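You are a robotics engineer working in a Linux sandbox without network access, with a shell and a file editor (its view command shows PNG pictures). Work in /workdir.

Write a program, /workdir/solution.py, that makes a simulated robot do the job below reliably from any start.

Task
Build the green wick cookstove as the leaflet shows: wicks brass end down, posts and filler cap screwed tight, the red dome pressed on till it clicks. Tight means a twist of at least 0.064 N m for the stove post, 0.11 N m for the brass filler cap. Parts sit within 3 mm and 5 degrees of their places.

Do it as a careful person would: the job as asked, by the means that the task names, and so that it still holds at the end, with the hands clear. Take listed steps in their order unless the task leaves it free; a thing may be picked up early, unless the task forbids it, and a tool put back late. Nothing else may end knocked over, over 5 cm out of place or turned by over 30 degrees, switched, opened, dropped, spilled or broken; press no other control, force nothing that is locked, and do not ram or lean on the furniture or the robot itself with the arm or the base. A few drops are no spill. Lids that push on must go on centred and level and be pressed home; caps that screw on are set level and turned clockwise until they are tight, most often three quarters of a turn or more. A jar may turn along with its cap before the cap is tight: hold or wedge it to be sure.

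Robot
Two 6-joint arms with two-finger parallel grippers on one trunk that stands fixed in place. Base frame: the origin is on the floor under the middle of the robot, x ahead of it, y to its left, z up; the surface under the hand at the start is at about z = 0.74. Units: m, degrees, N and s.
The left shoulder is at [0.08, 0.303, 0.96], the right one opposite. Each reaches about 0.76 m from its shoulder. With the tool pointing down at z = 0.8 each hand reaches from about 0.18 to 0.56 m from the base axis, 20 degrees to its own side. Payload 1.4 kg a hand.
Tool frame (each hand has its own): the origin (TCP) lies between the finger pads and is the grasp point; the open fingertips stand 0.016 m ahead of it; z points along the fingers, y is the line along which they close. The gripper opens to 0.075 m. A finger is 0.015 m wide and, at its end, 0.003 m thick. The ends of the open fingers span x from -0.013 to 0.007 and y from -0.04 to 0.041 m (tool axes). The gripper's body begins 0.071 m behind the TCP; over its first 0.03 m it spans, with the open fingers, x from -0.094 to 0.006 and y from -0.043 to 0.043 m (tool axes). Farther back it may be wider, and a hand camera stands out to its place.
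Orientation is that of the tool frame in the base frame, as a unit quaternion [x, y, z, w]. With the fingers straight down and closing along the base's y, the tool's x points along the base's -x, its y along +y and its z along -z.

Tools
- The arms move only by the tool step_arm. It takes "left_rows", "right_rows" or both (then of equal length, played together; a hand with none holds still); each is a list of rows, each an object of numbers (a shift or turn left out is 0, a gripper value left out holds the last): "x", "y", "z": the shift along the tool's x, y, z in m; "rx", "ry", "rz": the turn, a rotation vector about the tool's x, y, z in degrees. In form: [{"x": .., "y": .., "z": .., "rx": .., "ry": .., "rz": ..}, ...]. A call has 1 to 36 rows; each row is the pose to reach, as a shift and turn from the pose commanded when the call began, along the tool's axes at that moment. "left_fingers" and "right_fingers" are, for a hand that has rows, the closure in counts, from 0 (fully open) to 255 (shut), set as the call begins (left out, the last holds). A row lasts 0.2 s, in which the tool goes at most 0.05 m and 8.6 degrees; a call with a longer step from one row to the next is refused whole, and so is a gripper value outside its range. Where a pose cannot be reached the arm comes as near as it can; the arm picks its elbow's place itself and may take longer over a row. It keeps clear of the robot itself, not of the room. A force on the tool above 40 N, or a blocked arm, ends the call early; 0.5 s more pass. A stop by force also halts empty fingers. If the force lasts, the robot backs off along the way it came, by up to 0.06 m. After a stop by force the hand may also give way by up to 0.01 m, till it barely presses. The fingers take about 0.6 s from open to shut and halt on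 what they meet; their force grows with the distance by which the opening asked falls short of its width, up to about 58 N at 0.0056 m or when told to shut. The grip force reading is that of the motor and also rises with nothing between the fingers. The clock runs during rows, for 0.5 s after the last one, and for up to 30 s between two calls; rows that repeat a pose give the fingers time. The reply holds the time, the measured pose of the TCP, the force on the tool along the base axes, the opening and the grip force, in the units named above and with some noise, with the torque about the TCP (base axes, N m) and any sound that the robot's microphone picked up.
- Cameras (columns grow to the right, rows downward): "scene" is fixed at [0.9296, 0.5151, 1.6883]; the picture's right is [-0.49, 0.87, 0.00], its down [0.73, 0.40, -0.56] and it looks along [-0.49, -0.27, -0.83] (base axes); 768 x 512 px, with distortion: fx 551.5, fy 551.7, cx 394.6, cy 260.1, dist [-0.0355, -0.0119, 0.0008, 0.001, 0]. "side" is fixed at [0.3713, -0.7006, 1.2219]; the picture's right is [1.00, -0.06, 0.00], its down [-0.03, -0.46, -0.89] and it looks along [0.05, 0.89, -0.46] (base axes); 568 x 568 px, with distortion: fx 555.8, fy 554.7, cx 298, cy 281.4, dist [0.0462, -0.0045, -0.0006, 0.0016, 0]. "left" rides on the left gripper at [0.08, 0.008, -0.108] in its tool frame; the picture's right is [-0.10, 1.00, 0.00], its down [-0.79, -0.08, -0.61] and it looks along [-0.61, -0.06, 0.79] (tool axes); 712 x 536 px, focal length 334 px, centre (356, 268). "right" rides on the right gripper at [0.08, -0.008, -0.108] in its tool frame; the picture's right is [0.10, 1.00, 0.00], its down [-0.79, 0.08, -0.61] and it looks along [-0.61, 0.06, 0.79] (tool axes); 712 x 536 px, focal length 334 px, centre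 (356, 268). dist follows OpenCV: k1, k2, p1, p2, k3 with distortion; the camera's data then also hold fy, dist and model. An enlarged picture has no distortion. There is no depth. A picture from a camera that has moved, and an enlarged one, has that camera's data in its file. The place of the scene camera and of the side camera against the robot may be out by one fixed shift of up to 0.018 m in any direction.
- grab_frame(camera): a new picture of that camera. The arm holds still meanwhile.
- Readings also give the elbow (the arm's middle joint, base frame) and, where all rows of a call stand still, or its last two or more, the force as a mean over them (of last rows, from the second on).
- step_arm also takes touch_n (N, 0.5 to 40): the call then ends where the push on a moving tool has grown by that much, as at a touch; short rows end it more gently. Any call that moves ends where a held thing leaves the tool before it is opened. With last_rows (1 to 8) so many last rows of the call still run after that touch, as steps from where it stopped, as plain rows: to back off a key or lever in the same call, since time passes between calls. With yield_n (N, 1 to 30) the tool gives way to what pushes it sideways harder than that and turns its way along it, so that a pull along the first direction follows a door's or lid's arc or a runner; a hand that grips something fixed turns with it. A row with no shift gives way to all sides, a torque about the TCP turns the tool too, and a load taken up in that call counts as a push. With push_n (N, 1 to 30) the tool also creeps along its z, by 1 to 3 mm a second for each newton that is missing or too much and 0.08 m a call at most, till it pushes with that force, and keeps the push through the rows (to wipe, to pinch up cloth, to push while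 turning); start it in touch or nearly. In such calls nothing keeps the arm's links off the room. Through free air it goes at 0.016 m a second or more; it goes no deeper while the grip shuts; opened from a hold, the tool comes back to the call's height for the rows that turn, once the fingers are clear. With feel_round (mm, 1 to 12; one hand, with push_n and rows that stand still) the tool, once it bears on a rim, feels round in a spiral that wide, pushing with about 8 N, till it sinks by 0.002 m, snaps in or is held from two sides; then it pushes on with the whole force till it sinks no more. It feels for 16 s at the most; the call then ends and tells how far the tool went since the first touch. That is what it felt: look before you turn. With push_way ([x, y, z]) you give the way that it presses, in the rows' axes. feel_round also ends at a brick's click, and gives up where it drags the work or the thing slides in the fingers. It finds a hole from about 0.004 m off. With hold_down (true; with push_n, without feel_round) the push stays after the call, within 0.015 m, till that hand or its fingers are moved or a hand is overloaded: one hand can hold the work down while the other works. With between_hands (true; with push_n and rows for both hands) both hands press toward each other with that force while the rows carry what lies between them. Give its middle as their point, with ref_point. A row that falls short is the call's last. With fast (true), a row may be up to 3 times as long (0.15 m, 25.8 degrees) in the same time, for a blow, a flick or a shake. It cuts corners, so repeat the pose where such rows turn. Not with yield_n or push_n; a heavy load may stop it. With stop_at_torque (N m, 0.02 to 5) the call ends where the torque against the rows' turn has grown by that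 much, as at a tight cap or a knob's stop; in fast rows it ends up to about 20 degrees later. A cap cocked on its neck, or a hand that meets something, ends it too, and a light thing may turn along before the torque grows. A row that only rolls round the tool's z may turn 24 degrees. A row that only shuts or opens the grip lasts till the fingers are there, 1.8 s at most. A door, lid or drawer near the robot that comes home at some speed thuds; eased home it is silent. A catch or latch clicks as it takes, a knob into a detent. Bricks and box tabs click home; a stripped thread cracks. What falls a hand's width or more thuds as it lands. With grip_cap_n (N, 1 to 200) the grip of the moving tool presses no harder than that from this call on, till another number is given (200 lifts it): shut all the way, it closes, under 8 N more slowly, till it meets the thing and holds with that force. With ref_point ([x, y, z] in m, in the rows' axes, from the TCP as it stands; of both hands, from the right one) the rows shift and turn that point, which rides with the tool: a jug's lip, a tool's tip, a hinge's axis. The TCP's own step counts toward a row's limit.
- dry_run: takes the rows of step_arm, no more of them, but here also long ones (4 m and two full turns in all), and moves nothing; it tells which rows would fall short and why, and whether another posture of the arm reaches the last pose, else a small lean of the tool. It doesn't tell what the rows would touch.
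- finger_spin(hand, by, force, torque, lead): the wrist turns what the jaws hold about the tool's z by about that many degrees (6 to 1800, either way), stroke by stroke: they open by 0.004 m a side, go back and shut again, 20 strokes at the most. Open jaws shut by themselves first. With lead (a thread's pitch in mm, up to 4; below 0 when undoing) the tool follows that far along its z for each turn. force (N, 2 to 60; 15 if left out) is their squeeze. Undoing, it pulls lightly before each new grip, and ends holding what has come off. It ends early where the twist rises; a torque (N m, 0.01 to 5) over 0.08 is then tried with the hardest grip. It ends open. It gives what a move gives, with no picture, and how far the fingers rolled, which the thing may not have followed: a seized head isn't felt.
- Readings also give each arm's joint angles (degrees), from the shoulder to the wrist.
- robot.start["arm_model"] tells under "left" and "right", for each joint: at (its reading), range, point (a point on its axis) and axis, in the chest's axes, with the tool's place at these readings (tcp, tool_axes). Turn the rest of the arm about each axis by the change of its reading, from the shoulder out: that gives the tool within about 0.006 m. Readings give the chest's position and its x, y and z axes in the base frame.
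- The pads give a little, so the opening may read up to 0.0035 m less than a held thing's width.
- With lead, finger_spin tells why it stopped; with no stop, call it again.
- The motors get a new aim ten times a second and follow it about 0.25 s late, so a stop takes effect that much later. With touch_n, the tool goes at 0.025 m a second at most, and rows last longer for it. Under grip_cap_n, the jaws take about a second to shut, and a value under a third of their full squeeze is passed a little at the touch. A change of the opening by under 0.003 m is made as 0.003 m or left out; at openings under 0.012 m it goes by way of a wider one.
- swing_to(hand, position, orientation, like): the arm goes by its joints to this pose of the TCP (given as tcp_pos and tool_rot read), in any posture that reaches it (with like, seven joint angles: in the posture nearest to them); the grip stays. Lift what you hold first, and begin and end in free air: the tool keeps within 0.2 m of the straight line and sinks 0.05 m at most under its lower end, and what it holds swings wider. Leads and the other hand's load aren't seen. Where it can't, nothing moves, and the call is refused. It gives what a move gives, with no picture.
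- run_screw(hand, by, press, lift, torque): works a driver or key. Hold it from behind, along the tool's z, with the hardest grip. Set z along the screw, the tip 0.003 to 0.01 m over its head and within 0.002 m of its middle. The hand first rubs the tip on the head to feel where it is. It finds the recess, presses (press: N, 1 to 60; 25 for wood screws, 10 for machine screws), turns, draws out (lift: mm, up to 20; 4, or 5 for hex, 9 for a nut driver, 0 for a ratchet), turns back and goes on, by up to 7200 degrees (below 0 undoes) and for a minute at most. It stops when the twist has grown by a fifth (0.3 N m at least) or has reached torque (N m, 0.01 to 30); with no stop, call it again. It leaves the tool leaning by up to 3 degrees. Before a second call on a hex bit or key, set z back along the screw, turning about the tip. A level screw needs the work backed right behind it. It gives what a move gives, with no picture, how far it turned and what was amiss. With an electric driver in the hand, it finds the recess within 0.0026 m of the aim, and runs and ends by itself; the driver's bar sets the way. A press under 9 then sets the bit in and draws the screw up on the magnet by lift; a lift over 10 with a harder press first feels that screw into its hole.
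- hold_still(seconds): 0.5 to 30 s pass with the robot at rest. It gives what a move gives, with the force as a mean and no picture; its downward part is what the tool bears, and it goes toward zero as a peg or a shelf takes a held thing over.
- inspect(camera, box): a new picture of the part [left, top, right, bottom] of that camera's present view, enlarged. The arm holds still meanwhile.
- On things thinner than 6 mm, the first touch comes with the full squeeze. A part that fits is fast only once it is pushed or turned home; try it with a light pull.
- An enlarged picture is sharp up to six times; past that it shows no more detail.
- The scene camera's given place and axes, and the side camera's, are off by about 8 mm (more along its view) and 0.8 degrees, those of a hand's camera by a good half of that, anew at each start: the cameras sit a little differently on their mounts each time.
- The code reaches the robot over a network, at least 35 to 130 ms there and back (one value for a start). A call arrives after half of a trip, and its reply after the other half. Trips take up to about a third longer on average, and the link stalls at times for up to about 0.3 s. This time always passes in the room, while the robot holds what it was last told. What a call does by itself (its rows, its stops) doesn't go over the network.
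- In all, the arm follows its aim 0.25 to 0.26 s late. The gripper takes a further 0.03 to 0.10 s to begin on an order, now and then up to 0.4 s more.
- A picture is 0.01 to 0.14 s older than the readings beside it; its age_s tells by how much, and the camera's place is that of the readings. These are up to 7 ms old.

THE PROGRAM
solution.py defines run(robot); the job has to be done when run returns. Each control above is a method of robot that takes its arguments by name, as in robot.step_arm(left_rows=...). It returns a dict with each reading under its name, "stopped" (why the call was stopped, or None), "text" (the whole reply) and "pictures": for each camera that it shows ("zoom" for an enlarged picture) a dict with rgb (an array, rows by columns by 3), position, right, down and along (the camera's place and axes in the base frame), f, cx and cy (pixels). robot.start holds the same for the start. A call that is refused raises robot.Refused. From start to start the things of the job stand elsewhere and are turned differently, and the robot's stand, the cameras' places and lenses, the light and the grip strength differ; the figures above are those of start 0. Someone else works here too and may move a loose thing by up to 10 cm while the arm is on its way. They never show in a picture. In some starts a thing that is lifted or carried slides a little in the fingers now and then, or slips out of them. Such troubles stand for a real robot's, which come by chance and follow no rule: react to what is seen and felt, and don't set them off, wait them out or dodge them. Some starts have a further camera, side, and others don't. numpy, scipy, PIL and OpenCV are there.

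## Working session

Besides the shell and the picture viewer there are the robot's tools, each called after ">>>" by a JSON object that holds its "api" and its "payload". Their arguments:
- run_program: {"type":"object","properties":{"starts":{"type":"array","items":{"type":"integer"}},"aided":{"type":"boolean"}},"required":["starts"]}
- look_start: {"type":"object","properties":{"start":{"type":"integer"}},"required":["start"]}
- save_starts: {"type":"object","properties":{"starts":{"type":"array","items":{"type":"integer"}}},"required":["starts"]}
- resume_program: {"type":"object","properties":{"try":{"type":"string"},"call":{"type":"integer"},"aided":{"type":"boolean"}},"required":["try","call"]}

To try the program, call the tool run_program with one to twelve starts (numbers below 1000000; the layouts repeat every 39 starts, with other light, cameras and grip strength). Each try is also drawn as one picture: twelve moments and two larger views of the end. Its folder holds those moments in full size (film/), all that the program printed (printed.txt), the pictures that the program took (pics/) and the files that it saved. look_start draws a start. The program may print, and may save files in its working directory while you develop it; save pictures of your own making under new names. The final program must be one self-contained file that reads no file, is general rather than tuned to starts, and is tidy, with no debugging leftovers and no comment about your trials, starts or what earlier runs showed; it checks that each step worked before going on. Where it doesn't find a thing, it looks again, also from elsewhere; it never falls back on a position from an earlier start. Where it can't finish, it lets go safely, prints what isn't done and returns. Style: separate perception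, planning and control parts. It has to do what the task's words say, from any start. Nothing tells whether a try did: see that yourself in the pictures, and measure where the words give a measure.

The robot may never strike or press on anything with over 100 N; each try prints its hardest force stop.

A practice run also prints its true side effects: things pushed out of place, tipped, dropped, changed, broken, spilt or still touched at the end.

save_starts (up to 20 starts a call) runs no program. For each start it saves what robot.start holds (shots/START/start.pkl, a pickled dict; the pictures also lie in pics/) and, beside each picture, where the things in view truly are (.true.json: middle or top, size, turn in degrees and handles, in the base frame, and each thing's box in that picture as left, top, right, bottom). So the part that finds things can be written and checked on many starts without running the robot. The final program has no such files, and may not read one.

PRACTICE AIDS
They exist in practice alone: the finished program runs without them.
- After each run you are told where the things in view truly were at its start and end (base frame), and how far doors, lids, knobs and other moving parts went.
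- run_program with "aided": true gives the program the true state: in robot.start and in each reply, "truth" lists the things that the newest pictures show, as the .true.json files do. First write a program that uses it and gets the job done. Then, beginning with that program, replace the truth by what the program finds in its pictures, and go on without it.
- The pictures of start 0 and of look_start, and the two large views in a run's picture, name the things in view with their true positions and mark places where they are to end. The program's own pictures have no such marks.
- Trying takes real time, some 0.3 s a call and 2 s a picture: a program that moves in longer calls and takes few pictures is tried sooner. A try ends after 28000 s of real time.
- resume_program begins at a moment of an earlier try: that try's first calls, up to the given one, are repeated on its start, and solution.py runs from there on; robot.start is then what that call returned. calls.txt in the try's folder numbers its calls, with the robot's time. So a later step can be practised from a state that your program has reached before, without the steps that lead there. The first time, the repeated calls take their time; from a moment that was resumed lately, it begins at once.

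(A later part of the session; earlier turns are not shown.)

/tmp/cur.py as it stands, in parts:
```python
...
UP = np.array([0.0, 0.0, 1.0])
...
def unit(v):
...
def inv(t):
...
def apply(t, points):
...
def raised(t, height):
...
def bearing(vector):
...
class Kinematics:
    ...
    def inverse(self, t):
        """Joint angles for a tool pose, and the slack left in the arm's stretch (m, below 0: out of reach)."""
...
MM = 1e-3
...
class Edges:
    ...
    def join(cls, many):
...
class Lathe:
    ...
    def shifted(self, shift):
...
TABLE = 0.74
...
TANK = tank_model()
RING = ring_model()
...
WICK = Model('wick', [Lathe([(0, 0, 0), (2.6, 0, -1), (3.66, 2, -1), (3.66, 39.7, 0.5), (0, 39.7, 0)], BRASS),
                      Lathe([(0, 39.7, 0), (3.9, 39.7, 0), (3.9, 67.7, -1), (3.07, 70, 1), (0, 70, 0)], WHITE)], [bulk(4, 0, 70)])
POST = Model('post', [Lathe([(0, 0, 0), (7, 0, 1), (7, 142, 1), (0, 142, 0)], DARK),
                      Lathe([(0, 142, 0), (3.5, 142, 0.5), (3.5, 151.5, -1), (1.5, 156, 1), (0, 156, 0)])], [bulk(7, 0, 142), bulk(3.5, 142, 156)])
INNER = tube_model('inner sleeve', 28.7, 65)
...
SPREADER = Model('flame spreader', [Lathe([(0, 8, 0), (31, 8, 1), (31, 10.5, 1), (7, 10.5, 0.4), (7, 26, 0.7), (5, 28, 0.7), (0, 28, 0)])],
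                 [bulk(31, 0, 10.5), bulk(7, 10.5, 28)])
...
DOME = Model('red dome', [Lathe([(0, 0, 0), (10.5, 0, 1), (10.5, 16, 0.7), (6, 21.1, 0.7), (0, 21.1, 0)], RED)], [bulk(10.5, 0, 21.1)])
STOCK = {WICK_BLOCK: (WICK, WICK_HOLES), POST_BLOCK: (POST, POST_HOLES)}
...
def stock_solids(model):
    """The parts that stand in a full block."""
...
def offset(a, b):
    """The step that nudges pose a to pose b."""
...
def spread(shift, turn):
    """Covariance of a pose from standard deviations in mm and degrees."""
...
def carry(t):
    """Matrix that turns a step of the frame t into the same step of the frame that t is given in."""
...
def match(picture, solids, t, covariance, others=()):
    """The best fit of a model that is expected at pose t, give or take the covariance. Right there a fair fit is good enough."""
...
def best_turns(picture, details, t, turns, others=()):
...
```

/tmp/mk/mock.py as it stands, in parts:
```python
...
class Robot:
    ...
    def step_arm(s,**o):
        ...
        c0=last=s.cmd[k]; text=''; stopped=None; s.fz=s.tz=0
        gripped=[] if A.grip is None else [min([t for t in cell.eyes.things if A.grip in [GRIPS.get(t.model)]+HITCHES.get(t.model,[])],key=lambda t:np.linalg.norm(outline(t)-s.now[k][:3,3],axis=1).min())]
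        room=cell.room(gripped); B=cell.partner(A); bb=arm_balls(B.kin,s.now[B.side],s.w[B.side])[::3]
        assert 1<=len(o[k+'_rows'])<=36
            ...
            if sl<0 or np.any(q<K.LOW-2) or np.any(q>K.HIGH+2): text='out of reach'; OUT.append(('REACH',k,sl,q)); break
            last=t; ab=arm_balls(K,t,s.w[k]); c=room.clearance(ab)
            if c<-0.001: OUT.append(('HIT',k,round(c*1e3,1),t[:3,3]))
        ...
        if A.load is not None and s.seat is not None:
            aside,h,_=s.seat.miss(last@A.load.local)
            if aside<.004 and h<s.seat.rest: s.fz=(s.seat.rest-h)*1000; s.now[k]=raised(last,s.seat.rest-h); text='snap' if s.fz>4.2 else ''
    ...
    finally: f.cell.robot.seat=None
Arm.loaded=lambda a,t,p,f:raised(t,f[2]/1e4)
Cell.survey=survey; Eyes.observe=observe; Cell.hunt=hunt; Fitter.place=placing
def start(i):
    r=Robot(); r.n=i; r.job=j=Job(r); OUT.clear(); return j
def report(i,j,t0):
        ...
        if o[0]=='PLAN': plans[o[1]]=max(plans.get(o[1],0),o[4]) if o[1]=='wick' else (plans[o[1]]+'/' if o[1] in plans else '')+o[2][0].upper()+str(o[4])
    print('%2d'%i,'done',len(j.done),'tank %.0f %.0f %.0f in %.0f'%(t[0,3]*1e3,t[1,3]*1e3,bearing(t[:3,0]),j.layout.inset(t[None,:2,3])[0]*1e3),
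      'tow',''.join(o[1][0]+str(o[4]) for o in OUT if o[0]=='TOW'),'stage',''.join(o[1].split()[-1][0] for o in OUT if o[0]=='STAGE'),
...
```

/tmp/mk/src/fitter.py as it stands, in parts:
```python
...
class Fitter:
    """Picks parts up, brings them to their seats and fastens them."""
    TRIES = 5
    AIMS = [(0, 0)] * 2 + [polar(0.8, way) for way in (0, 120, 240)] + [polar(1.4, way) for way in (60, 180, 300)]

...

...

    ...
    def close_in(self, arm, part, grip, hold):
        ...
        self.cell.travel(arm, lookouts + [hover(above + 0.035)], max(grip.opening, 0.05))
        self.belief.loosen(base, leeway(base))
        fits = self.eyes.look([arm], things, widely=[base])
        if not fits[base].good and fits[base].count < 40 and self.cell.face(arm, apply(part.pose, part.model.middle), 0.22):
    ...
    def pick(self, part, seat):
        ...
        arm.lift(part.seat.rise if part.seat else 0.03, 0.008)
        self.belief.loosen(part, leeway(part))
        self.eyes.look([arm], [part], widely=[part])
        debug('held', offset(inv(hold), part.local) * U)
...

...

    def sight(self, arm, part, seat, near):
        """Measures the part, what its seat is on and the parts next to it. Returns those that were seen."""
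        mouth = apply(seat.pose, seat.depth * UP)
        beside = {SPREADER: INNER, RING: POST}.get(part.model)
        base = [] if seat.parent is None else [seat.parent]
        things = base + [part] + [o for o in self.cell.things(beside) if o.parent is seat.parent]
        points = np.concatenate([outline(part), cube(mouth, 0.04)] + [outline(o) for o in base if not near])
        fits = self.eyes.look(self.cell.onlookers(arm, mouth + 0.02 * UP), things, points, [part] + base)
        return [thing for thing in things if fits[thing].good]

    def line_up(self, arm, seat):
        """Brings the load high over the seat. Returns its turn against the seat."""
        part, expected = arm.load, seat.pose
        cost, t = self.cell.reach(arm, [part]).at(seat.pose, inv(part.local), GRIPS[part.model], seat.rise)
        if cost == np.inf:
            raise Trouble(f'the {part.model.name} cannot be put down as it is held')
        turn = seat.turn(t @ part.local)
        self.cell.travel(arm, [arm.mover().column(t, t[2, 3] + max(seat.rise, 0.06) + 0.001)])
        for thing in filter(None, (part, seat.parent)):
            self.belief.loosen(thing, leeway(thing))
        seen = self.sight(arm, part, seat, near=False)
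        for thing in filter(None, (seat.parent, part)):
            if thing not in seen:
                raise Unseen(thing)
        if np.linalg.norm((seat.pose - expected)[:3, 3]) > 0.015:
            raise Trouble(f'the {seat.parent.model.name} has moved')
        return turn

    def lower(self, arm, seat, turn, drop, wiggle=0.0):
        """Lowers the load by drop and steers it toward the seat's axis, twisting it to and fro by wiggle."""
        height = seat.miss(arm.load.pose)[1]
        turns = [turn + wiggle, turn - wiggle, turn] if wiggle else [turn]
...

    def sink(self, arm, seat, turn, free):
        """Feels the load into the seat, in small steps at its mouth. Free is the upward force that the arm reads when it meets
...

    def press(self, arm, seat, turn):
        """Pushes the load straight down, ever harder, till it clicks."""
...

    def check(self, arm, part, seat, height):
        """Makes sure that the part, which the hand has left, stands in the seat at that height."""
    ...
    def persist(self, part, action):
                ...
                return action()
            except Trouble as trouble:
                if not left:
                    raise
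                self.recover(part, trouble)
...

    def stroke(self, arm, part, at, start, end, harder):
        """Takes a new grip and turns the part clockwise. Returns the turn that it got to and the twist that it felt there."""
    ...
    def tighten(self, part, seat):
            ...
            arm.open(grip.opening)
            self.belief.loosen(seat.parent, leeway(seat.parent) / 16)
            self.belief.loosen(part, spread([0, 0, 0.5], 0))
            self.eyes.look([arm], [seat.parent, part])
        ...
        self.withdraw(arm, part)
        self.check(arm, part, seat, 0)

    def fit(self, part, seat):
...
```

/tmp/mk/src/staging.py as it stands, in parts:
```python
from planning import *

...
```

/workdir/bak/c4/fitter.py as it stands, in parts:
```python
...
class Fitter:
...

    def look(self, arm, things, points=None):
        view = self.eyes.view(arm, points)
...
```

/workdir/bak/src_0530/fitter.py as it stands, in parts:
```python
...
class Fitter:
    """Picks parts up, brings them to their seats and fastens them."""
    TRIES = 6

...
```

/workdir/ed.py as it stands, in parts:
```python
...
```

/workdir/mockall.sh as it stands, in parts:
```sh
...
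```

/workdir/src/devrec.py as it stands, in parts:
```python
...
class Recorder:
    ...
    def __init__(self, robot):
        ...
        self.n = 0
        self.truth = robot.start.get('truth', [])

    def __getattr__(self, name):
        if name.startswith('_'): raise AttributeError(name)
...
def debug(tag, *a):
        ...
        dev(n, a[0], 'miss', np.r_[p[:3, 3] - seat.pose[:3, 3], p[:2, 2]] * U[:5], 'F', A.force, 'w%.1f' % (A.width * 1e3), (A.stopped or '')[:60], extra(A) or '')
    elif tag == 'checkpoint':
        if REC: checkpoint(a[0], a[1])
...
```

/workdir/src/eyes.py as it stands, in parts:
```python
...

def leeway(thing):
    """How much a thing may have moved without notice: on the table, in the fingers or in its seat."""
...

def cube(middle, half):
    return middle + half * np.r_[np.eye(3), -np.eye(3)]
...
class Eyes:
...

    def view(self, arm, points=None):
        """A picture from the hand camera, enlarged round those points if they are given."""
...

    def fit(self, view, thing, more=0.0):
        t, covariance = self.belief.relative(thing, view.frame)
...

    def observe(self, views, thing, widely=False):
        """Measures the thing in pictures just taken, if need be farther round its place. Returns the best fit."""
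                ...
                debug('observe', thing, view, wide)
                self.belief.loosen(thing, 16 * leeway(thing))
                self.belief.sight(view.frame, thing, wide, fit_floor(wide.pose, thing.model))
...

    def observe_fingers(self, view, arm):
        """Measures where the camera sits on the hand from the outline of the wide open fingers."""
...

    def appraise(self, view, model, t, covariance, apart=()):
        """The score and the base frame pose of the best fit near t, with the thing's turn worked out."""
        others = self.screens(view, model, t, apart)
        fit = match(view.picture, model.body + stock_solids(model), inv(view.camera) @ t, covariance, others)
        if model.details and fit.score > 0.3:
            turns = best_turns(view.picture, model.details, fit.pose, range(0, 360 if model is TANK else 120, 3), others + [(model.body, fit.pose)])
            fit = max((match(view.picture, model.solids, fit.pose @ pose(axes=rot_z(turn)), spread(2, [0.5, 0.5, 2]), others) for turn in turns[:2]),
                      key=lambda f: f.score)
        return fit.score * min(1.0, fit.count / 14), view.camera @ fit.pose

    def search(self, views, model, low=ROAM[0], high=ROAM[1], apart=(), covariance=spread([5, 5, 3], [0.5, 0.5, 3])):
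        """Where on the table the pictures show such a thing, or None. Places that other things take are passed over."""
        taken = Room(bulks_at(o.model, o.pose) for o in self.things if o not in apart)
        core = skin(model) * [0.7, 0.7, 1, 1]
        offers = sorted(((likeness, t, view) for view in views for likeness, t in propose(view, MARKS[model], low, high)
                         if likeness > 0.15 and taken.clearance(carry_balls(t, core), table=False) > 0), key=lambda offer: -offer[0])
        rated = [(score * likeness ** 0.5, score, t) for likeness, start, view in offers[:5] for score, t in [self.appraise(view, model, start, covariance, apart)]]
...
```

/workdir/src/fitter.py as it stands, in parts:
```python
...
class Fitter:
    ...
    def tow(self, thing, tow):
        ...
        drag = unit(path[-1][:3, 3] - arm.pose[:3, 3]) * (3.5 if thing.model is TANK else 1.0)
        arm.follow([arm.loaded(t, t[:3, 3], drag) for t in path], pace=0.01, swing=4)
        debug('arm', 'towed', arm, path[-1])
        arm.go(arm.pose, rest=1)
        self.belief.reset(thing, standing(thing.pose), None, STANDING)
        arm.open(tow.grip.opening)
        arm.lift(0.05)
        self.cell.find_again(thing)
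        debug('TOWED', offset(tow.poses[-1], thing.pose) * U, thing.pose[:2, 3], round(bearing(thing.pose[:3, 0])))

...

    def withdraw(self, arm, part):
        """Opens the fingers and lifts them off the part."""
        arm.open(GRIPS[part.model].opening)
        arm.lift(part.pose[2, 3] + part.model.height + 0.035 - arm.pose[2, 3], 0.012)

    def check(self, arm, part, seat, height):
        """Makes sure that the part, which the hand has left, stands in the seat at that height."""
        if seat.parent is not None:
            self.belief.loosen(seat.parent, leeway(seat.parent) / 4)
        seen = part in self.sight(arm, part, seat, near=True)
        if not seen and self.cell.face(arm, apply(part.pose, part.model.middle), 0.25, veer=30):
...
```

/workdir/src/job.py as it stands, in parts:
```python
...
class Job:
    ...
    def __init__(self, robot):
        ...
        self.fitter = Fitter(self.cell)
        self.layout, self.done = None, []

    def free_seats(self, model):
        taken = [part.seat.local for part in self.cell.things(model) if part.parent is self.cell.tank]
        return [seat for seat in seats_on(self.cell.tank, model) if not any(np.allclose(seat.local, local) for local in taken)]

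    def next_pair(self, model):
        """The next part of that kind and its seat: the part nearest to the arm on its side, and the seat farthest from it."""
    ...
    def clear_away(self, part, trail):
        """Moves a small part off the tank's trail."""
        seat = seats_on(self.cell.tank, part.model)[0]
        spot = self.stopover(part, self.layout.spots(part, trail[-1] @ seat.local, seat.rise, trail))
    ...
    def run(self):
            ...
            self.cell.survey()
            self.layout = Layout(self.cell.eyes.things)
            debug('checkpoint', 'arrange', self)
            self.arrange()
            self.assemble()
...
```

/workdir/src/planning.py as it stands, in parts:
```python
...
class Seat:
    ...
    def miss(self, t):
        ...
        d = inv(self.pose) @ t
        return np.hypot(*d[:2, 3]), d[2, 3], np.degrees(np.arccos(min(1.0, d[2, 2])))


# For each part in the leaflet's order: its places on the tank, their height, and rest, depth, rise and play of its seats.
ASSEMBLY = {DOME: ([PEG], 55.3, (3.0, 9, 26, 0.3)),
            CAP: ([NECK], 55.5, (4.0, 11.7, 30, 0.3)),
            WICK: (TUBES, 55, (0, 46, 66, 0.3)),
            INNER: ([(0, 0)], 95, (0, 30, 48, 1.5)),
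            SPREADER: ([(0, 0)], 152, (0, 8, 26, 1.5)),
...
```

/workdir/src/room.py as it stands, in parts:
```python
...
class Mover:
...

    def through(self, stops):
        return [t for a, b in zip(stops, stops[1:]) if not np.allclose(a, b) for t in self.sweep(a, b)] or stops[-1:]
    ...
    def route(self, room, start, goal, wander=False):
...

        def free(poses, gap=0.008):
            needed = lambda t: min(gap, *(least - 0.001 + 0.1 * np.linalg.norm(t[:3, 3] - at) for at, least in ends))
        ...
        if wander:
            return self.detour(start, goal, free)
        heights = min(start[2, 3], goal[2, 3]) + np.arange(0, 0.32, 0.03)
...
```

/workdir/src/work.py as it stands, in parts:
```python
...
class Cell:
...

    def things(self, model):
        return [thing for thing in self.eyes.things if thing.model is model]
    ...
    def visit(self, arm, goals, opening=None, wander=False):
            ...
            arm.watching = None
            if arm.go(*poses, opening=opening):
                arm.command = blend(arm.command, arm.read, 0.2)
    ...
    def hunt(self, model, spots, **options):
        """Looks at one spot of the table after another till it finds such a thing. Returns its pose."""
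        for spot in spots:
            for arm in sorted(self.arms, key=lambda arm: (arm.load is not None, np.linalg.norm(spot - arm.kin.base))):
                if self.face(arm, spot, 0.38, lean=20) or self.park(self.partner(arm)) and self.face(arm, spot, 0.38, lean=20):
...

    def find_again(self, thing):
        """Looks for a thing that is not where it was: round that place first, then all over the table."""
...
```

```bash
cd /workdir && python - <<'E'
from ed import *
# ---- eyes
swap('eyes','def leeway(thing):','def cube(','''def leeway(frame):
    """How much a thing may have moved without notice: on the table, in the fingers or in its seat. Or an arm, as it pressed."""
    if isinstance(frame, Tool):
        return np.diag(np.r_[np.zeros(6), frame.PASSING ** 2, np.zeros(3)])
    if frame.parent is None:
        return spread([2, 2, 0.02], [0.01, 0.01, 1.2])
    if isinstance(frame.parent, Tool):
        about = carry(inv(frame.local))
        return about @ HELD @ about.T
    return spread(1, [1, 1, 0.6])


''')
sub('eyes','''    def view(self, arm, points=None):''','''    def doubt(self, *frames, share=1.0):
        """Allows for that share of the leeway of these things or tools."""
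        for frame in filter(None, frames):
            self.belief.loosen(frame, share ** 2 * leeway(frame))

    def view(self, arm, points=None):''')
swap('eyes','    def fit(self, view, thing','    def observe(self','''    def fit(self, view, thing, more=0.0, drop=0.0):
        """Fits the thing to a picture, with more doubt than the belief has, or that much lower than it is believed to be."""
        covariance, t = self.belief.relative(thing, view.frame)[1] + more + spread(0.3, 0.1), raised(thing.pose, -drop)
        return match(view.picture, thing.model.solids, inv(view.camera) @ t, covariance, self.screens(view, thing.model, t, [thing]))

    def follow_slide(self, views, thing):
        """Allows for a held thing having slid down in the fingers, if the pictures show it better there."""
        trials = [[self.fit(view, thing, drop=drop) for view in views] for drop in np.arange(0, 0.03, 0.007)]
        gain = lambda fits: sum(fit.score - first.score for fit, first in zip(fits, trials[0]) if min(fit.count, first.count) > 20)
        fits = max(trials, key=gain)
        view, fit = max(zip(views, fits), key=lambda pair: pair[1].information[2, 2])
        drop = (thing.pose - view.camera @ fit.pose)[2, 3]
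        debug('slide', thing.model.name, [round(gain(fits), 3) for fits in trials], round(drop * 1e3, 1))
        if gain(fits) > 0.04 and fit.good and drop > 3 * MM:
            debug('SLID', thing.model.name, round(drop * 1e3, 1))
            thing.correct(offset(thing.pose, raised(thing.pose, -drop)))
            self.doubt(thing, share=2)

''')
sub('eyes','self.belief.loosen(thing, 16 * leeway(thing))','self.doubt(thing, share=4)')
swap('eyes','    def look(self','    def observe_fingers','''    def look(self, arms, things, points=None, widely=(), carried=None):
        """Measures the things with each arm's camera, enlarging those points or else the things. Returns their best fits."""
        points = np.concatenate([outline(thing) for thing in things]) if points is None else points
        views, fits = [self.view(arm, points) for arm in arms], {}
        for thing in things:
            if thing is carried:
                self.follow_slide(views, thing)
            fits[thing] = self.observe(views, thing, thing in widely)
        return fits

''')
swap('eyes','    def appraise(self','    def search(self','''    def appraise(self, view, model, t, covariance, apart=()):
        """The score and the base frame pose of the best fit near t, with the thing's turn worked out. If the thing is known
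        already, apart lists it and the parts that ride on it."""
        riders = [solid.shifted(o.local[:3, 3] / MM) for o in apart[1:] for solid in o.model.solids] if apart else stock_solids(model)
        body, details = (model.body, model.details + riders) if model.details else (model.body + riders, [])
        if apart and t[:3, 0] @ apart[0].pose[:3, 0] < 0:
            t = turned(t, 180)
        others = self.screens(view, model, t, apart)
        fit = match(view.picture, body, inv(view.camera) @ t, covariance, others)
        if details and fit.score > 0.3:
            turns = best_turns(view.picture, details, fit.pose, range(0, 360 if model is TANK else 120, 3), others + [(body, fit.pose)])
            fit = max((match(view.picture, body + details, turned(fit.pose, turn), spread(2, [0.5, 0.5, 2]), others) for turn in turns[:2]),
                      key=lambda f: f.score)
        return fit.score * min(1.0, fit.count / 14), view.camera @ fit.pose

''')
# ---- work
swap('work','    def find_again(self',None,'''    def spot(self, thing):
        """Looks from one side after another till a thing, and what it stands on, show where they should be. Tells whether they did."""
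        things, middle, looks = [o for o in (thing.parent, thing) if isinstance(o, Thing)], apply(thing.pose, thing.model.middle), 0
        for (lean, veer), arm in itertools.product(((25, 0), (45, 40), (45, -40)), self.nearest_first(middle)):
            if looks < 3 and arm.load is None and self.face(arm, middle, 0.26, lean=lean, veer=veer):
                self.eyes.doubt(*things, share=0.7)
                looks += 1
                if all(fit.good for fit in self.eyes.look([arm], things, widely=things).values()):
                    return True
        return False

    def find_again(self, thing):
        """Looks for a thing that is not where it was: round that place first, then all over the table."""
        last = np.r_[thing.pose[:2, 3], TABLE]
        place = self.hunt(thing.model, [last] + sorted(self.LOOKOUTS, key=lambda spot: np.linalg.norm(spot - last)),
                          apart=[o for o in self.eyes.things if o.rides_on(thing)])
        debug('FOUND AGAIN', thing.model.name, place[:2, 3] * 1e3, last[:2] * 1e3)
        self.belief.reset(thing, place, None, STANDING)
        thing.seat = None
''')
sub('work','''            for arm in sorted(self.arms, key=lambda arm: (arm.load is not None, np.linalg.norm(spot - arm.kin.base))):''','''            for arm in self.nearest_first(spot):''')
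sub('work','''    def things(self, model):''','''    def nearest_first(self, point):
        """The arms, the empty one first, or else the one nearer to the point."""
        return sorted(self.arms, key=lambda arm: (arm.load is not None, np.linalg.norm(point - arm.kin.base)))

    def things(self, model):''')
sub('work','''        for spot in spots:
            for arm in self.nearest_first''','''        for spot in spots if model in MARKS else ():
            for arm in self.nearest_first''')
# ---- fitter
sub('fitter','''        self.belief.loosen(base, leeway(base))
''','''        self.eyes.doubt(base)
''')
sub('fitter','''        self.belief.loosen(part, leeway(part))
        self.eyes.look([arm], [part], widely=[part])''','''        self.eyes.doubt(part)
        self.eyes.look([arm], [part], widely=[part])''')
swap('fitter','    def sight(self','    def lower(self','''    def sight(self, arm, part, seat, near):
        """Measures the part, what its seat is on and the parts next to it, and makes sure that the first two show."""
        mouth = apply(seat.pose, seat.depth * UP)
        beside = {SPREADER: INNER, RING: POST}.get(part.model)
        base = [] if seat.parent is None else [seat.parent]
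        things = base + [part] + [o for o in self.cell.things(beside) if o.parent is seat.parent]
        points = np.concatenate([outline(part), cube(mouth, 0.04)] + [outline(o) for o in base if not near])
        fits = self.eyes.look(self.cell.onlookers(arm, mouth + 0.02 * UP), things, points, [part] + base, None if near else arm.load)
        return [thing for thing in base * (not near) + [part] if not fits[thing].good]

    def survey_seat(self, arm, seat):
        """Measures the load and the seat afresh."""
        expected = seat.pose
        self.eyes.doubt(arm.load, seat.parent, arm.tool)
        for thing in self.sight(arm, arm.load, seat, near=False):
            raise Unseen(thing)
        if np.linalg.norm((seat.pose - expected)[:3, 3]) > 0.015:
            raise Trouble(f'the {seat.parent.model.name} has moved')

    def line_up(self, arm, seat):
        """Brings the load high over the seat. Returns its turn against the seat."""
        part = arm.load
        cost, t = self.cell.reach(arm, [part]).at(seat.pose, inv(part.local), GRIPS[part.model], seat.rise)
        if cost == np.inf:
            raise Trouble(f'the {part.model.name} cannot be put down as it is held')
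        turn = seat.turn(t @ part.local)
        self.cell.travel(arm, [arm.mover().column(t, t[2, 3] + max(seat.rise, 0.06) + 0.001)])
        self.survey_seat(arm, seat)
        return turn

''')
sub('fitter','''"""Measures the part, what its seat is on and the parts next to it, and makes sure that the first two show."""''','''"""Measures the part, what its seat is on and the parts next to it. Returns those that should show and do not."""''')
swap('fitter','    def sink(self','    def press(self','''    def approach(self, arm, seat, turn, usual):
        """Brings the load down to just over the seat's mouth. Returns the upward force that the arm reads when it meets nothing,
        or None if it met something on the way. That force is expected to stay under the usual one."""
        near, forces = seat.depth + 0.007, []
        for height in np.r_[np.arange(near + 0.014, seat.miss(arm.load.pose)[1] - 0.004, 0.03)[::-1], near + 0.005, near]:
            self.lower(arm, seat, turn, max(MM, seat.miss(arm.load.pose)[1] - height))
            forces.append(arm.force[2])
            if forces[-1] > min(forces[0], usual) + 4:
                return None
        self.eyes.doubt(arm.load, share=1 / 3)
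        if self.sight(arm, arm.load, seat, near=True):
            raise Unseen(arm.load)
        return max(forces[-2:])

    def sink(self, arm, seat, turn, free):
        """Feels the load into the seat, in small steps at its mouth. Tells whether it seems to have come to rest there."""
        part, stalls, waits = arm.load, 0, 0
        for _ in range(30):
            aside, height, _ = seat.miss(part.pose)
            push = arm.force[2] - free
            if height < seat.rest + (2.2 if push > 2.5 else -2.0) * MM:
                return True
            if push > 2.5:
                stalls += 1
                if stalls > (5 if height < seat.depth - 2.5 * MM else 2):
                    break
                if stalls % 3 == 1:
                    self.eyes.doubt(part, arm.tool, share=0.4)
                    self.sight(arm, part, seat, near=True)
                    if seat.miss(part.pose)[1] < seat.rest + 2.2 * MM:
                        return True
                self.lower(arm, seat, turn, (0.4 if push < 4.5 else 0) * MM, min(12.0, np.degrees(2 * MM / part.model.radius)))
            elif height < seat.depth - 2.5 * MM:
                self.lower(arm, seat, turn, np.clip(height - seat.rest + MM, 1.5 * MM, 0.016))
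            else:
                astray = aside > seat.play + 0.6 * MM and 0 < height - seat.depth < 3 * MM and waits < 2
                waits += astray
                self.lower(arm, seat, turn, (0.5 if astray else 2.4) * MM)
        return part.model in THREADS and seat.miss(part.pose)[1] < seat.depth - 2.5 * MM

    def on_thread(self, arm, seat):
        """Whether a new look shows the load on its thread, where it stands safely without the hand."""
        self.eyes.doubt(arm.load, seat.parent, arm.tool, share=0.5)
        unseen = self.sight(arm, arm.load, seat, near=False)
        debug('rel', 'on thread?', arm, seat)
        return not unseen and seat.takes(arm.load)

    def insert(self, arm, seat, turn):
        """Brings the load from over the seat to rest in it. If it is caught at the mouth, comes down anew, a little aside."""
        part = arm.load
        for tries, aim in enumerate(map(seat.shifted, self.AIMS)):
            free = self.approach(arm, aim, turn, 1.5 + tries)
            if free is not None and self.sink(arm, aim, turn, free) and (part.model not in THREADS or self.on_thread(arm, seat)):
                return
            debug('HOP', part.model.name, free)
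            if part.model in THREADS and free is not None:
                self.lower(arm, seat, turn + 30, 0)
            arm.lift(max(0.02, seat.depth + 0.032 - seat.miss(part.pose)[1]), 0.005)
            self.survey_seat(arm, seat)
        raise Trouble(f'the {part.model.name} does not go into its place')

''')
swap('fitter','    def check(self','    def stroke(self','''    def check(self, arm, part, seat):
        """Makes sure that the part, which the hand has left, stands in the seat."""
        self.eyes.doubt(seat.parent, share=0.5)
        if self.sight(arm, part, seat, near=True) and not self.cell.spot(part):
            raise Unseen(part)
        debug('SEATED', part.model.name, True, np.array(seat.miss(part.pose)) * [1e3, 1e3, 1])
        if not seat.takes(part):
            raise Trouble(f'the {part.model.name} does not sit right')

    def expect(self, part, seat, turn, height, doubt=1.0):
        """Takes the part to stand in the seat, at that turn and height."""
        play = seat.play / MM
        self.belief.reset(part, raised(turned(seat.local, turn), height), seat.parent, doubt ** 2 * spread([play, play, 1], [1, 1, 1]))
        part.seat = seat

    def place(self, arm, seat):
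        """Puts the load into the seat and lets go of it."""
        part = arm.load
        turn = self.line_up(arm, seat)
        self.insert(arm, seat, turn)
        snaps = part.model is DOME and seat.parent is self.cell.tank
        if snaps:
            self.press(arm, seat, turn)
        self.expect(part, seat, seat.turn(part.pose), 0 if snaps else seat.rest)
        self.withdraw(arm, part)
        self.check(arm, part, seat)

    def locate(self, thing, seats):
        """Finds a thing that is not where it was taken to be: in one of those seats, or else on the table."""
        last = thing.pose
        for seat in seats:
            if np.linalg.norm((seat.pose - last)[:2, 3]) < 0.04:
                self.expect(thing, seat, seat.turn(last), seat.rest, 2.0)
                if self.cell.spot(thing):
                    return
        self.belief.reset(thing, standing(last), None, STANDING)
        self.cell.find_again(thing)

    def recover(self, part, trouble, seats):
        """Brings the hands and the belief into a state from which the part can be tried again."""
        debug('TROUBLE', trouble)
        lost = trouble.thing if isinstance(trouble, Unseen) else None
        for arm in self.cell.arms:
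            if arm.load is part and not (arm.holds() and (lost is not part or arm.grip.thickness > 0.004 or self.cell.spot(part))):
                arm.load, lost = None, part
                self.belief.attach(part, None)
            if arm.load is None and arm.grip is not None:
                arm.open(arm.grip.opening)
            if arm.watching is None:
                arm.lift(0.05)
        if lost is part and not self.holder(part):
            self.locate(part, [seat for seat in dict.fromkeys([part.seat, *seats]) if seat and seat.parent])
        elif lost not in (None, part):
            self.cell.find_again(lost)

    def persist(self, part, action, seats=()):
        """Does something with the part, which is meant for those seats, and tries again after a trouble."""
        for left in reversed(range(self.TRIES)):
            try:
                return action()
            except Trouble as trouble:
                if not left:
                    raise
                self.recover(part, trouble, seats)

    def bring(self, part, seat):
        """Sees to it that the part stands in the seat."""
        if self.holder(part) or not (part.seat is seat and seat.takes(part)):
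            self.place(self.holder(part) or self.pick(part, seat), seat)

    def move(self, part, seat):
        self.persist(part, lambda: self.bring(part, seat), [seat])

''')
sub('fitter','''            self.belief.loosen(seat.parent, leeway(seat.parent) / 16)
''','''            self.eyes.doubt(seat.parent, share=0.25)
''')
swap('fitter','''        self.check(arm, part, seat, 0)
''',None,'''        self.check(arm, part, seat)
        if seat.miss(part.pose)[1] > 2.2 * MM:
            raise Trouble(f'the {part.model.name} is tight but not home')

    def fit(self, part, seat):
        """Puts the part in its seat for good."""
        def attempt():
            self.bring(part, seat)
            if part.model in THREADS:
                self.tighten(part, seat)

        self.persist(part, attempt, [seat])
''')
sub('fitter','TRIES = 5','TRIES = 6')
sub('planning','''        return np.hypot(*d[:2, 3]), d[2, 3], np.degrees(np.arccos(min(1.0, d[2, 2])))
''','''        return np.hypot(*d[:2, 3]), d[2, 3], np.degrees(np.arccos(min(1.0, d[2, 2])))

    def takes(self, part):
        """Whether the part stands in the seat, or on its thread. Any place on the table will do."""
        aside, height, tilt = self.miss(part.pose)
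        highest = (self.depth + self.rest) / 2 - MM if part.model in THREADS else 2.2 * MM
        return self.parent is None or aside < 2.7 * MM and -2.2 * MM < height < highest and tilt < 4
''')
sub('job','''        except Trouble as trouble:
            print(f'Stopped because {trouble}. Not done:', ', '.join(model.name for model in self.to_do()))
        self.finish()''','''        except Exception as trouble:
            debug('exception', trouble)
            print(f'Stopped because {trouble}. Not done:', ', '.join(model.name for model in self.to_do()))
        self.finish()''')
sub('devrec','''    elif tag == 'checkpoint':''','''    elif tag == 'exception':
        dev(n, 'EXCEPTION', _tb.format_exc())
    elif tag == 'checkpoint':''')
sub('devrec','''        self.truth = robot.start.get('truth', [])
''','''        self.truth = robot.start.get('truth', [])
        with open('start.pkl', 'wb') as f: _pickle.dump(robot.start, f)
''')
E
grep -n "part.seat\|\.seat\b" src/job.py src/fitter.py src/work.py src/staging.py
```

```text
src/job.py:15:        taken = [part.seat.local for part in self.cell.things(model) if part.parent is self.cell.tank]
src/job.py:89:        homes = [part.seat] if part.seat and part.seat.parent.model in STOCK else []
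src/fitter.py:25:        origin = origin or Seat(None, part.pose, rise=part.seat.rise / MM if part.seat else 30)
src/fitter.py:80:        arm.lift(part.seat.rise if part.seat else 0.03, 0.008)
src/fitter.py:234:        part.seat = seat
src/fitter.py:272:            self.locate(part, [seat for seat in dict.fromkeys([part.seat, *seats]) if seat and seat.parent])
src/fitter.py:288:        if self.holder(part) or not (part.seat is seat and seat.takes(part)):
src/work.py:107:            self.eyes.add(part, seat.local, spread([0.4, 0.4, 0.2], [0.6, 0.6, 0.1]), thing).seat = seat
src/work.py:161:        thing.seat = None
```

```bash
cd /workdir && python - <<'E'
from ed import *
sub('fitter','''        for thing in self.sight(arm, arm.load, seat, near=False):
            raise Unseen(thing)
''','''        unseen = self.sight(arm, arm.load, seat, near=False)
        if unseen:
            raise Unseen(unseen[0])
''')
sub('fitter','''        if self.sight(arm, arm.load, seat, near=True):
            raise Unseen(arm.load)
''','''        if arm.load in self.sight(arm, arm.load, seat, near=True):
            raise Unseen(arm.load)
''')
sub('fitter','''        if self.sight(arm, part, seat, near=True) and not self.cell.spot(part):''','''        if part in self.sight(arm, part, seat, near=True) and not self.cell.spot(part):''')
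sub('fitter','''        arm.follow([arm.loaded(t, t[:3, 3], drag) for t in path], pace=0.01, swing=4)
        debug('arm', 'towed', arm, path[-1])
        arm.go(arm.pose, rest=1)
        self.belief.reset(thing, standing(thing.pose), None, STANDING)
        arm.open(tow.grip.opening)
''','''        try:
            arm.follow([arm.loaded(t, t[:3, 3], drag) for t in path], pace=0.01, swing=4)
            debug('arm', 'towed', arm, path[-1])
            arm.go(arm.pose, rest=1)
        finally:
            self.belief.reset(thing, standing(thing.pose), None, STANDING)
            arm.open(tow.grip.opening)
''')
sub('job','''        self.layout, self.done = None, []
''','''        self.layout, self.seats, self.done = None, {}, []
''')
swap('job','    def free_seats(self','    def next_pair','''    def free_seats(self, model):
        return [seat for seat in self.seats[model] if not any(part.seat is seat for part in self.cell.things(model))]

''')
sub('job','seat = seats_on(self.cell.tank, part.model)[0]','seat = self.seats[part.model][0]')
sub('job','''            self.layout = Layout(self.cell.eyes.things)
''','''            self.layout = Layout(self.cell.eyes.things)
            self.seats = {model: seats_on(self.cell.tank, model) for model in ASSEMBLY}
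''')
sub('job','homes = [part.seat] if part.seat and part.seat.parent.model in STOCK else []','homes = [part.seat] if part.model in (WICK, POST) and part.seat else []')
s=open('mock.py').read()
s=s.replace("Cell.survey=survey;","Eyes.follow_slide=lambda *a:None\nCell.survey=survey;")
s=s.replace("last=t; ab=arm_balls(K,t,s.w[k])","last=t; ab=arm_balls(K,A.tool.at(q),s.w[k])")
s=s.replace("bb=arm_balls(B.kin,s.now[B.side],s.w[B.side])","bb=arm_balls(B.kin,B.pose,s.w[B.side])")
s=s.replace("aside,h,_=s.seat.miss(last@A.load.local)","aside,h,_=s.seat.miss(A.tool.at(K.inverse(last)[0])@A.load.local)")
s=s.replace("np.linalg.norm(outline(t)-s.now[k][:3,3],axis=1)","np.linalg.norm(outline(t)-A.pose[:3,3],axis=1)")
s=s.replace("Arm.loaded=lambda a,t,p,f:raised(t,f[2]/1e4)","Arm.loaded=lambda a,t,p,f:a.as_read(raised(t,f[2]/1e4))")
s=s.replace("r=Robot(); r.n=i; r.job=j=Job(r); OUT.clear(); return j","""r=Robot(); r.n=i%39; r.job=j=Job(r); OUT.clear()
    if i>=39:
        g=np.random.default_rng(i)
        for a in j.cell.arms:
            e=g.multivariate_normal(np.zeros(15),a.tool.covariance())*.8; e[6:12]=0; a.tool.correct(e)
    return j""")
s=s.replace("print('%2d'%i,'done'","print('%2d'%i,'(%d)'%(i%39),'done'")
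open('mock.py','w').write(s)
E
time sh mockall.sh 3 42 26 35 31 65
```

```text
 3 (3) done 18 tank 446 38 -155 in 100 tow t35 stage dc lean doL16/L24 caL20/L20 wi20 iL16 spL16 oL40 poR40/R20/R16 shL28 riR20 twist 29/120 14/120 14/120 14/120 calls 678 pics 249 1001s cpu 50
42 (3) done 18 tank 446 38 -155 in 100 tow t35 stage dc lean doL16/L24 caL20/L20 wi20 iL16 spL16 oL40 poR40/R20/R16 shL28 riR20 twist 29/120 14/120 14/120 14/120 calls 676 pics 249 1004s cpu 50
Stopped because there is no way for the right arm. 
26 (26) done 15 tank 431 124 -114 in 110 tow t19 stage sdc lean spL16/L16 doR16/R24 caL20/L20 wi20 iL16 oL36 poL28/L24/R20 twist 29/120 14/120 14/120 calls 609 pics 221 848s cpu 108
      5 x TROUBLE there is no way for the right arm
Stopped because there is no way for the right arm. 
35 (35) done 14 tank 480 31 -147 in 94 tow t27 stage s lean spL20/L20 doR20 caL24 wi24 iL20 oL36 poR44/R24 twist 29/120 14/120 calls 493 pics 175 655s cpu 97
      5 x TROUBLE there is no way for the right arm
Stopped because no arm can take the pot ring to its place. 
31 (31) done 17 tank 524 159 -1 in 87 tow t31t27p43p27 stage sdspp lean spL16/L20 doR36/L24 caR32 wi24 iL36 oL68/L24 poR32/L16/R32/L32/R32 shL36 twist 14/70 14/120 34/70 14/120 calls 844 pics 281 1170s cpu 81
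      5 x TROUBLE no arm can take the pot ring to its place
Stopped because there is no way for the right arm. 
65 (26) done 15 tank 431 124 -114 in 110 tow t19 stage sdc lean spL16/L16 doR16/R24 caL20/L20 wi20 iL16 oL36 poL28/L24/R20 twist 29/120 14/120 14/120 calls 609 pics 221 853s cpu 111
      5 x TROUBLE there is no way for the right arm
real	4m29.933s
user	8m13.922s
sys	0m1.985s
```

```bash
cd /workdir && cat dbg.py; cat > t60.py <<'E'
import sys; sys.argv=[sys.argv[0]]+sys.argv[1:]
import mock; from mock import *
import cloudpickle
E
python -c "import dill" ; python -c "import cloudpickle"
```

```text
from mock import *
def until(i,tag='travel',n=1):
    """runs the mock till the n-th debug of that tag"""
    j=start(i); c=[0]
    class Stop(Exception): pass
    def hook(t,*a):
        debug0(t,*a)
        if t==tag and (t!='travel' or a[2] is None):
            c[0]+=1
            if c[0]>=n: raise Stop(a)
    S.debug=hook
    try: j.run()
    except Stop as e: return j,e.args[0]
    finally: S.debug=debug0
debug0=S.debugTraceback (most recent call last):
  File "<string>", line 1, in <module>
    import dill
ModuleNotFoundError: No module named 'dill'
Traceback (most recent call last):
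  File "<string>", line 1, in <module>
    import cloudpickle
ModuleNotFoundError: No module named 'cloudpickle'
```

```bash
cd /workdir && cat > t60.py <<'E'
from dbg import *
import mock
class Stop(BaseException): pass
def until(i,tag='travel'):
    j=start(i)
    def hook(t,*a):
        debug0(t,*a)
        if t==tag and (t!='travel' or a[2] is None): raise Stop(a)
    S.debug=hook
    try: j.run()
    except Stop as e: return j,e.args[0]
    finally: S.debug=debug0
def dump(j,a,path):
    r=j.cell.robot
    class P(pickle.Pickler):
        def persistent_id(s,o):
            if isinstance(o,Model): return 'model:'+o.name
            if isinstance(o,Grip): return 'grip:'+next(m.name for m,g in GRIPS.items() if g is o)
    P(open(path,'wb')).dump((j,a))
def undump(path):
    class Un(pickle.Unpickler):
        def persistent_load(s,k): return M[k[6:]] if k[:6]=='model:' else GRIPS[M[k[5:]]]
    return Un(open(path,'rb')).load()
if __name__=='__main__':
    i=int(sys.argv[1]); j,a=until(i,*sys.argv[2:]); dump(j,a,'/tmp/st%d.pkl'%i)
E
export OMP_NUM_THREADS=1; (python t60.py 26 & python t60.py 35; wait); cat > t61.py <<'E'
from t60 import *
for i in sys.argv[1:]:
    j,(arm,goal,_,cell)=undump('/tmp/st%s.pkl'%i)
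    print(i,arm.side,arm.load and arm.load.model.name,'w',arm.width)
    mv=cell.mover(arm); room=cell.room(arm=arm)
    for t in (arm.pose,goal):
        print(t[:3,3],'head',round(bearing(t[:3,1])-90),'lean',round(np.degrees(np.arccos(-t[2,2]))),'q',arm.kin.inverse(t),'clear',mv.clearance(room,t),'stretch',mv.stretch(t,0),'col',mv.column(t,1.3)[2,3]-t[2,3])
    print([(o.model.name,(o.pose[:3,3]*1e3).round()) for o in cell.eyes.things if o.model is not WICK])
    print('partner',cell.partner(arm).pose[:3,3])
E
python t61.py 26 35
```

```text
26 right post w 0.014
[ 0.412 -0.071  0.928] head 31 lean 20 q (array([33.186, 24.412, 86.531, 49.071, -0.747, -2.054]), np.float64(0.10058303482007419)) clear 0.006571870405076535 stretch 0.10058303482007419 col 0.1399999999999999
[0.36  0.072 0.98 ] head 46 lean 20 q (array([51.306, 40.784, 48.913, 70.374, -1.719, -4.729]), np.float64(0.02408726662340427)) clear -0.04055109737919237 stretch 0.02408726662340427 col 0.03499999999999992
[('tank', array([431., 124., 740.])), ('heat shield', array([654., 424., 740.])), ('pot ring', array([648., -96., 740.])), ('wick block', array([471., 420., 740.])), ('post block', array([ 397., -114.,  740.])), ('post', array([412., -71., 803.])), ('post', array([511.,  89., 795.])), ('post', array([421., 211., 795.])), ('outer sleeve', array([431., 124., 835.])), ('inner sleeve', array([431., 124., 835.])), ('flame spreader', array([431., 124., 892.])), ('red dome', array([441.,  32., 795.])), ('filler cap', array([346., 161., 796.]))]
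partner [0.511 0.089 0.937]
35 right post w 0.014
[ 0.432 -0.292  0.903] head 7 lean 24 q (array([  0.832,  11.917, 109.814,  34.392,   2.505,   5.639]), np.float64(0.17087666425519576)) clear 0.028000000000000025 stretch 0.17087666425519576 col 0.21000000000000008
[ 0.528 -0.043  0.955] head 33 lean 24 q (array([28.604, 56.149, 27.751, 72.151,  1.627,  3.658]), np.float64(0.0038408734962163127)) clear -0.018777613180315997 stretch 0.0038408734962163127 col 0.0
[('tank', array([480.,  31., 740.])), ('heat shield', array([653., 221., 740.])), ('pot ring', array([ 679., -295.,  740.])), ('wick block', array([446., 251., 740.])), ('post block', array([ 426., -246.,  740.])), ('post', array([ 420., -200.,  748.])), ('post', array([521., 109., 795.])), ('post', array([ 432., -292.,  803.])), ('outer sleeve', array([480.,  31., 835.])), ('inner sleeve', array([480.,  31., 835.])), ('flame spreader', array([480.,  31., 892.])), ('red dome', array([438., -51., 795.])), ('filler cap', array([431., 109., 796.]))]
partner [0.521 0.109 0.937]
```

```bash
cd /workdir && cat > t62.py <<'E'
from t60 import *
for i in sys.argv[1:]:
    j,(arm,goal,_,cell)=undump('/tmp/st%s.pkl'%i)
    arm=cell.partner(arm)
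    mv=cell.mover(arm); room=cell.room(arm=arm); t=arm.pose
    print(t[:3,3],'head',round(bearing(t[:3,1])-90),'lean',round(np.degrees(np.arccos(-t[2,2]))),'q',arm.kin.inverse(t),'clear',mv.clearance(room,t),'stretch',mv.stretch(t,0),'col',mv.column(t,1.3)[2,3]-t[2,3],'w',arm.width)
    for pull in (0,.02,.04,.06,.1):
        print(pull,[ (round(mv.clearance(room,p)*1e3,1),round(mv.stretch(p,0)*1e3)) for h in (0,.01,.03,.06) for p in [pose(unit((arm.kin.base-t[:3,3])*[1,1,0])*pull)@raised(t,h)]])
    back=unit(t[:3,2]*[1,1,0])
    for pull in (0.005,.01,.02,.04,.06,.1):
        print('back',pull,[ (round(mv.clearance(room,p)*1e3,1),round(mv.stretch(p,0)*1e3)) for h in (0,.01,.03,.06) for p in [pose(-back*pull)@raised(t,h)]])
    for pull in (0.005,.01,.02,.04,.06,.1):
        p=t@pose([0,0,-pull]); print('z',pull,round(mv.clearance(room,p)*1e3,1),round(mv.stretch(p,0)*1e3))
E
python t62.py 26 35
```

```text
[0.511 0.089 0.937] head -25 lean 14 q (array([-25.095,  57.794,  27.546,  80.66 ,  -0.   ,   0.   ]), np.float64(0.0037289593480469563)) clear 0.006013500168112335 stretch 0.0037289593480469563 col 0.0 w 0.02588235294117647
0 [(np.float64(6.0), 4), (np.float64(6.0), -1000), (np.float64(9.5), -1000), (np.float64(11.6), -1000)]
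0.02 [(np.float64(6.3), 22), (np.float64(8.0), 17), (np.float64(10.6), 8), (np.float64(10.6), -1000)]
0.04 [(np.float64(4.4), 40), (np.float64(14.1), 35), (np.float64(14.1), 25), (np.float64(14.1), 9)]
0.06 [(np.float64(8.8), 57), (np.float64(18.0), 52), (np.float64(18.2), 42), (np.float64(18.2), 26)]
0.1 [(np.float64(5.0), 92), (np.float64(12.9), 87), (np.float64(26.4), 75), (np.float64(26.4), 58)]
back 0.005 [(np.float64(6.0), 8), (np.float64(6.0), 4), (np.float64(9.5), -1000), (np.float64(10.9), -1000)]
back 0.01 [(np.float64(6.0), 13), (np.float64(6.0), 8), (np.float64(9.6), -1000), (np.float64(10.5), -1000)]
back 0.02 [(np.float64(6.3), 22), (np.float64(8.0), 17), (np.float64(10.6), 8), (np.float64(10.6), -1000)]
back 0.04 [(np.float64(4.4), 40), (np.float64(14.1), 35), (np.float64(14.1), 25), (np.float64(14.1), 9)]
back 0.06 [(np.float64(8.8), 57), (np.float64(18.0), 52), (np.float64(18.2), 42), (np.float64(18.2), 26)]
back 0.1 [(np.float64(5.0), 92), (np.float64(12.9), 87), (np.float64(26.4), 75), (np.float64(26.4), 58)]
z 0.005 6.0 3
z 0.01 6.0 2
z 0.02 6.8 -1000
z 0.04 10.5 -1000
z 0.06 10.5 -1000
z 0.1 11.0 -1000
[0.521 0.109 0.937] head -22 lean 14 q (array([-22.469,  58.355,  26.46 ,  81.185,   0.   ,  -0.   ]), np.float64(0.0031650587485922976)) clear 0.0060135001681117855 stretch 0.0031650587485922976 col 0.0 w 0.02588235294117647
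0 [(np.float64(6.0), 3), (np.float64(6.0), -1000), (np.float64(9.5), -1000), (np.float64(29.8), -1000)]
0.02 [(np.float64(6.3), 21), (np.float64(8.0), 17), (np.float64(13.2), 7), (np.float64(33.9), -1000)]
0.04 [(np.float64(17.7), 39), (np.float64(20.6), 34), (np.float64(27.2), 24), (np.float64(43.4), 8)]
0.06 [(np.float64(35.1), 57), (np.float64(37.7), 52), (np.float64(44.3), 42), (np.float64(50.0), 25)]
0.1 [(np.float64(50.0), 91), (np.float64(50.0), 86), (np.float64(50.0), 75), (np.float64(50.0), 57)]
back 0.005 [(np.float64(6.0), 8), (np.float64(6.0), 3), (np.float64(9.5), -1000), (np.float64(30.4), -1000)]
back 0.01 [(np.float64(6.0), 12), (np.float64(6.0), 8), (np.float64(9.6), -1000), (np.float64(31.6), -1000)]
back 0.02 [(np.float64(6.3), 21), (np.float64(8.0), 17), (np.float64(13.2), 7), (np.float64(33.9), -1000)]
back 0.04 [(np.float64(17.7), 39), (np.float64(20.6), 34), (np.float64(27.2), 24), (np.float64(43.4), 8)]
back 0.06 [(np.float64(35.1), 57), (np.float64(37.7), 52), (np.float64(44.3), 42), (np.float64(50.0), 25)]
back 0.1 [(np.float64(50.0), 91), (np.float64(50.0), 86), (np.float64(50.0), 75), (np.float64(50.0), 57)]
z 0.005 6.0 2
z 0.01 6.0 1
z 0.02 6.8 -1000
z 0.04 13.5 -1000
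z 0.06 31.0 -1000
z 0.1 50.0 -1000
```

```bash
cd /workdir && python - <<'E'
from ed import *
sub('room','''    def through(self, stops):''','''    def way_out(self, room, t, height):
        """Poses that lead the open fingers up to that height, and backward as far as reach demands and the room allows."""
        back, poses = pose(0.01 * unit(t[:3, 0] * [1, 1, 0])), [self.column(t, height)]
        while poses[-1][2, 3] < height - 0.008 and len(poses) < 8 and self.passes(room, [back @ poses[-1]], 3 * MM):
            poses.append(self.column(back @ poses[-1], height))
        return poses

    def through(self, stops):''')
sub('room','''            return self.detour(start, goal, free)''','''            return self.detour(start, goal, lambda poses: free(poses, 0.005))''')
sub('room','def free(poses, gap=0.008):','def free(poses, gap):')
sub('work','if arm.go(*poses, opening=opening):','if arm.go(*poses, pace=0.02 if wander else 0.046, opening=opening):')
swap('fitter','    def withdraw(self','    def check(self','''    def withdraw(self, arm, part):
        """Opens the fingers and takes them off the part."""
        arm.open(GRIPS[part.model].opening)
        height = part.pose[2, 3] + part.model.height + 0.035
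        arm.lift(height - arm.pose[2, 3], 0.012)
        poses = arm.mover().way_out(self.cell.room(arm=arm), arm.pose, height)
        if len(poses) > 1:
            arm.go(*poses, pace=0.008)

''')
E
export OMP_NUM_THREADS=1; (python mock.py 26 35 & python t60.py 31 TROUBLE; wait); cat > t63.py <<'E'
from t60 import *
j,a=undump('/tmp/st31.pkl'); cell=j.cell
print([(o.model.name,(o.pose[:3,3]*1e3).round(),round(bearing(o.pose[:3,0]))) for o in cell.eyes.things if o.model is not WICK])
print({k:(v[:2,3]*1e3).round() for k,v in L[31].items()})
ring=cell.things(RING)[0]; seat=j.seats[RING][0]
for arm in cell.arms:
    R=cell.reach(arm,[ring])
    for st in ((ring.pose,.03),(seat.pose,seat.rise)):
        print(arm.side,[(lean,round(min(R.at(st[0],h,GRIPS[RING],st[1])[0] for h in GRIPS[RING].holds(lean)),1)) for lean in range(0,80,8)])
E
python t63.py
```

```text
26 (26) done 18 tank 431 124 -114 in 110 tow t19p23 stage sdc lean spL16/L16 doR16/R24 caL20/L20 wi20 iL16 oL36 poL28/L24/R20 shL32 riR48 twist 29/120 14/120 14/120 14/120 calls 721 pics 260 1040s cpu 52
35 (35) done 18 tank 480 31 -147 in 94 tow t27 stage s lean spL20/L20 doR20 caL24 wi24 iL20 oL36 poR44/R24/R16 shL32 riR24 twist 29/120 14/120 29/120 14/120 calls 689 pics 238 996s cpu 43
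[('tank', array([524., 159., 740.]), -1), ('heat shield', array([524., 159., 835.]), 139), ('pot ring', array([ 669., -212.,  740.]), 164), ('wick block', array([521., 387., 740.]), -101), ('post block', array([ 506., -185.,  740.]), -95), ('post', array([446., 117., 795.]), -61), ('post', array([599., 113., 795.]), -71), ('post', array([525., 247., 795.]), -51), ('outer sleeve', array([524., 159., 835.]), 39), ('inner sleeve', array([524., 159., 835.]), -41), ('flame spreader', array([524., 159., 892.]), -21), ('red dome', array([605., 203., 795.]), 59), ('filler cap', array([522.,  66., 796.]), 29)]
{'tank': array([679., 152.]), 'inner sleeve': array([635., 523.]), 'outer sleeve': array([742., 589.]), 'heat shield': array([681., 386.]), 'flame spreader': array([467., 191.]), 'pot ring': array([ 745., -197.]), 'wick block': array([521., 387.]), 'post block': array([ 506., -185.]), 'red dome': array([620., -20.]), 'filler cap': array([484., -14.])}
left [(0, inf), (8, inf), (16, inf), (24, inf), (32, inf), (40, inf), (48, inf), (56, inf), (64, inf), (72, inf)]
left [(0, inf), (8, inf), (16, np.float64(0.2)), (24, np.float64(0.2)), (32, np.float64(0.2)), (40, np.float64(0.2)), (48, np.float64(0.3)), (56, np.float64(0.3)), (64, np.float64(0.3)), (72, np.float64(0.4))]
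right [(0, inf), (8, inf), (16, inf), (24, np.float64(0.2)), (32, np.float64(0.1)), (40, inf), (48, inf), (56, inf), (64, inf), (72, inf)]
right [(0, inf), (8, inf), (16, inf), (24, inf), (32, inf), (40, inf), (48, inf), (56, inf), (64, np.float64(2.1)), (72, np.float64(2.2))]
```

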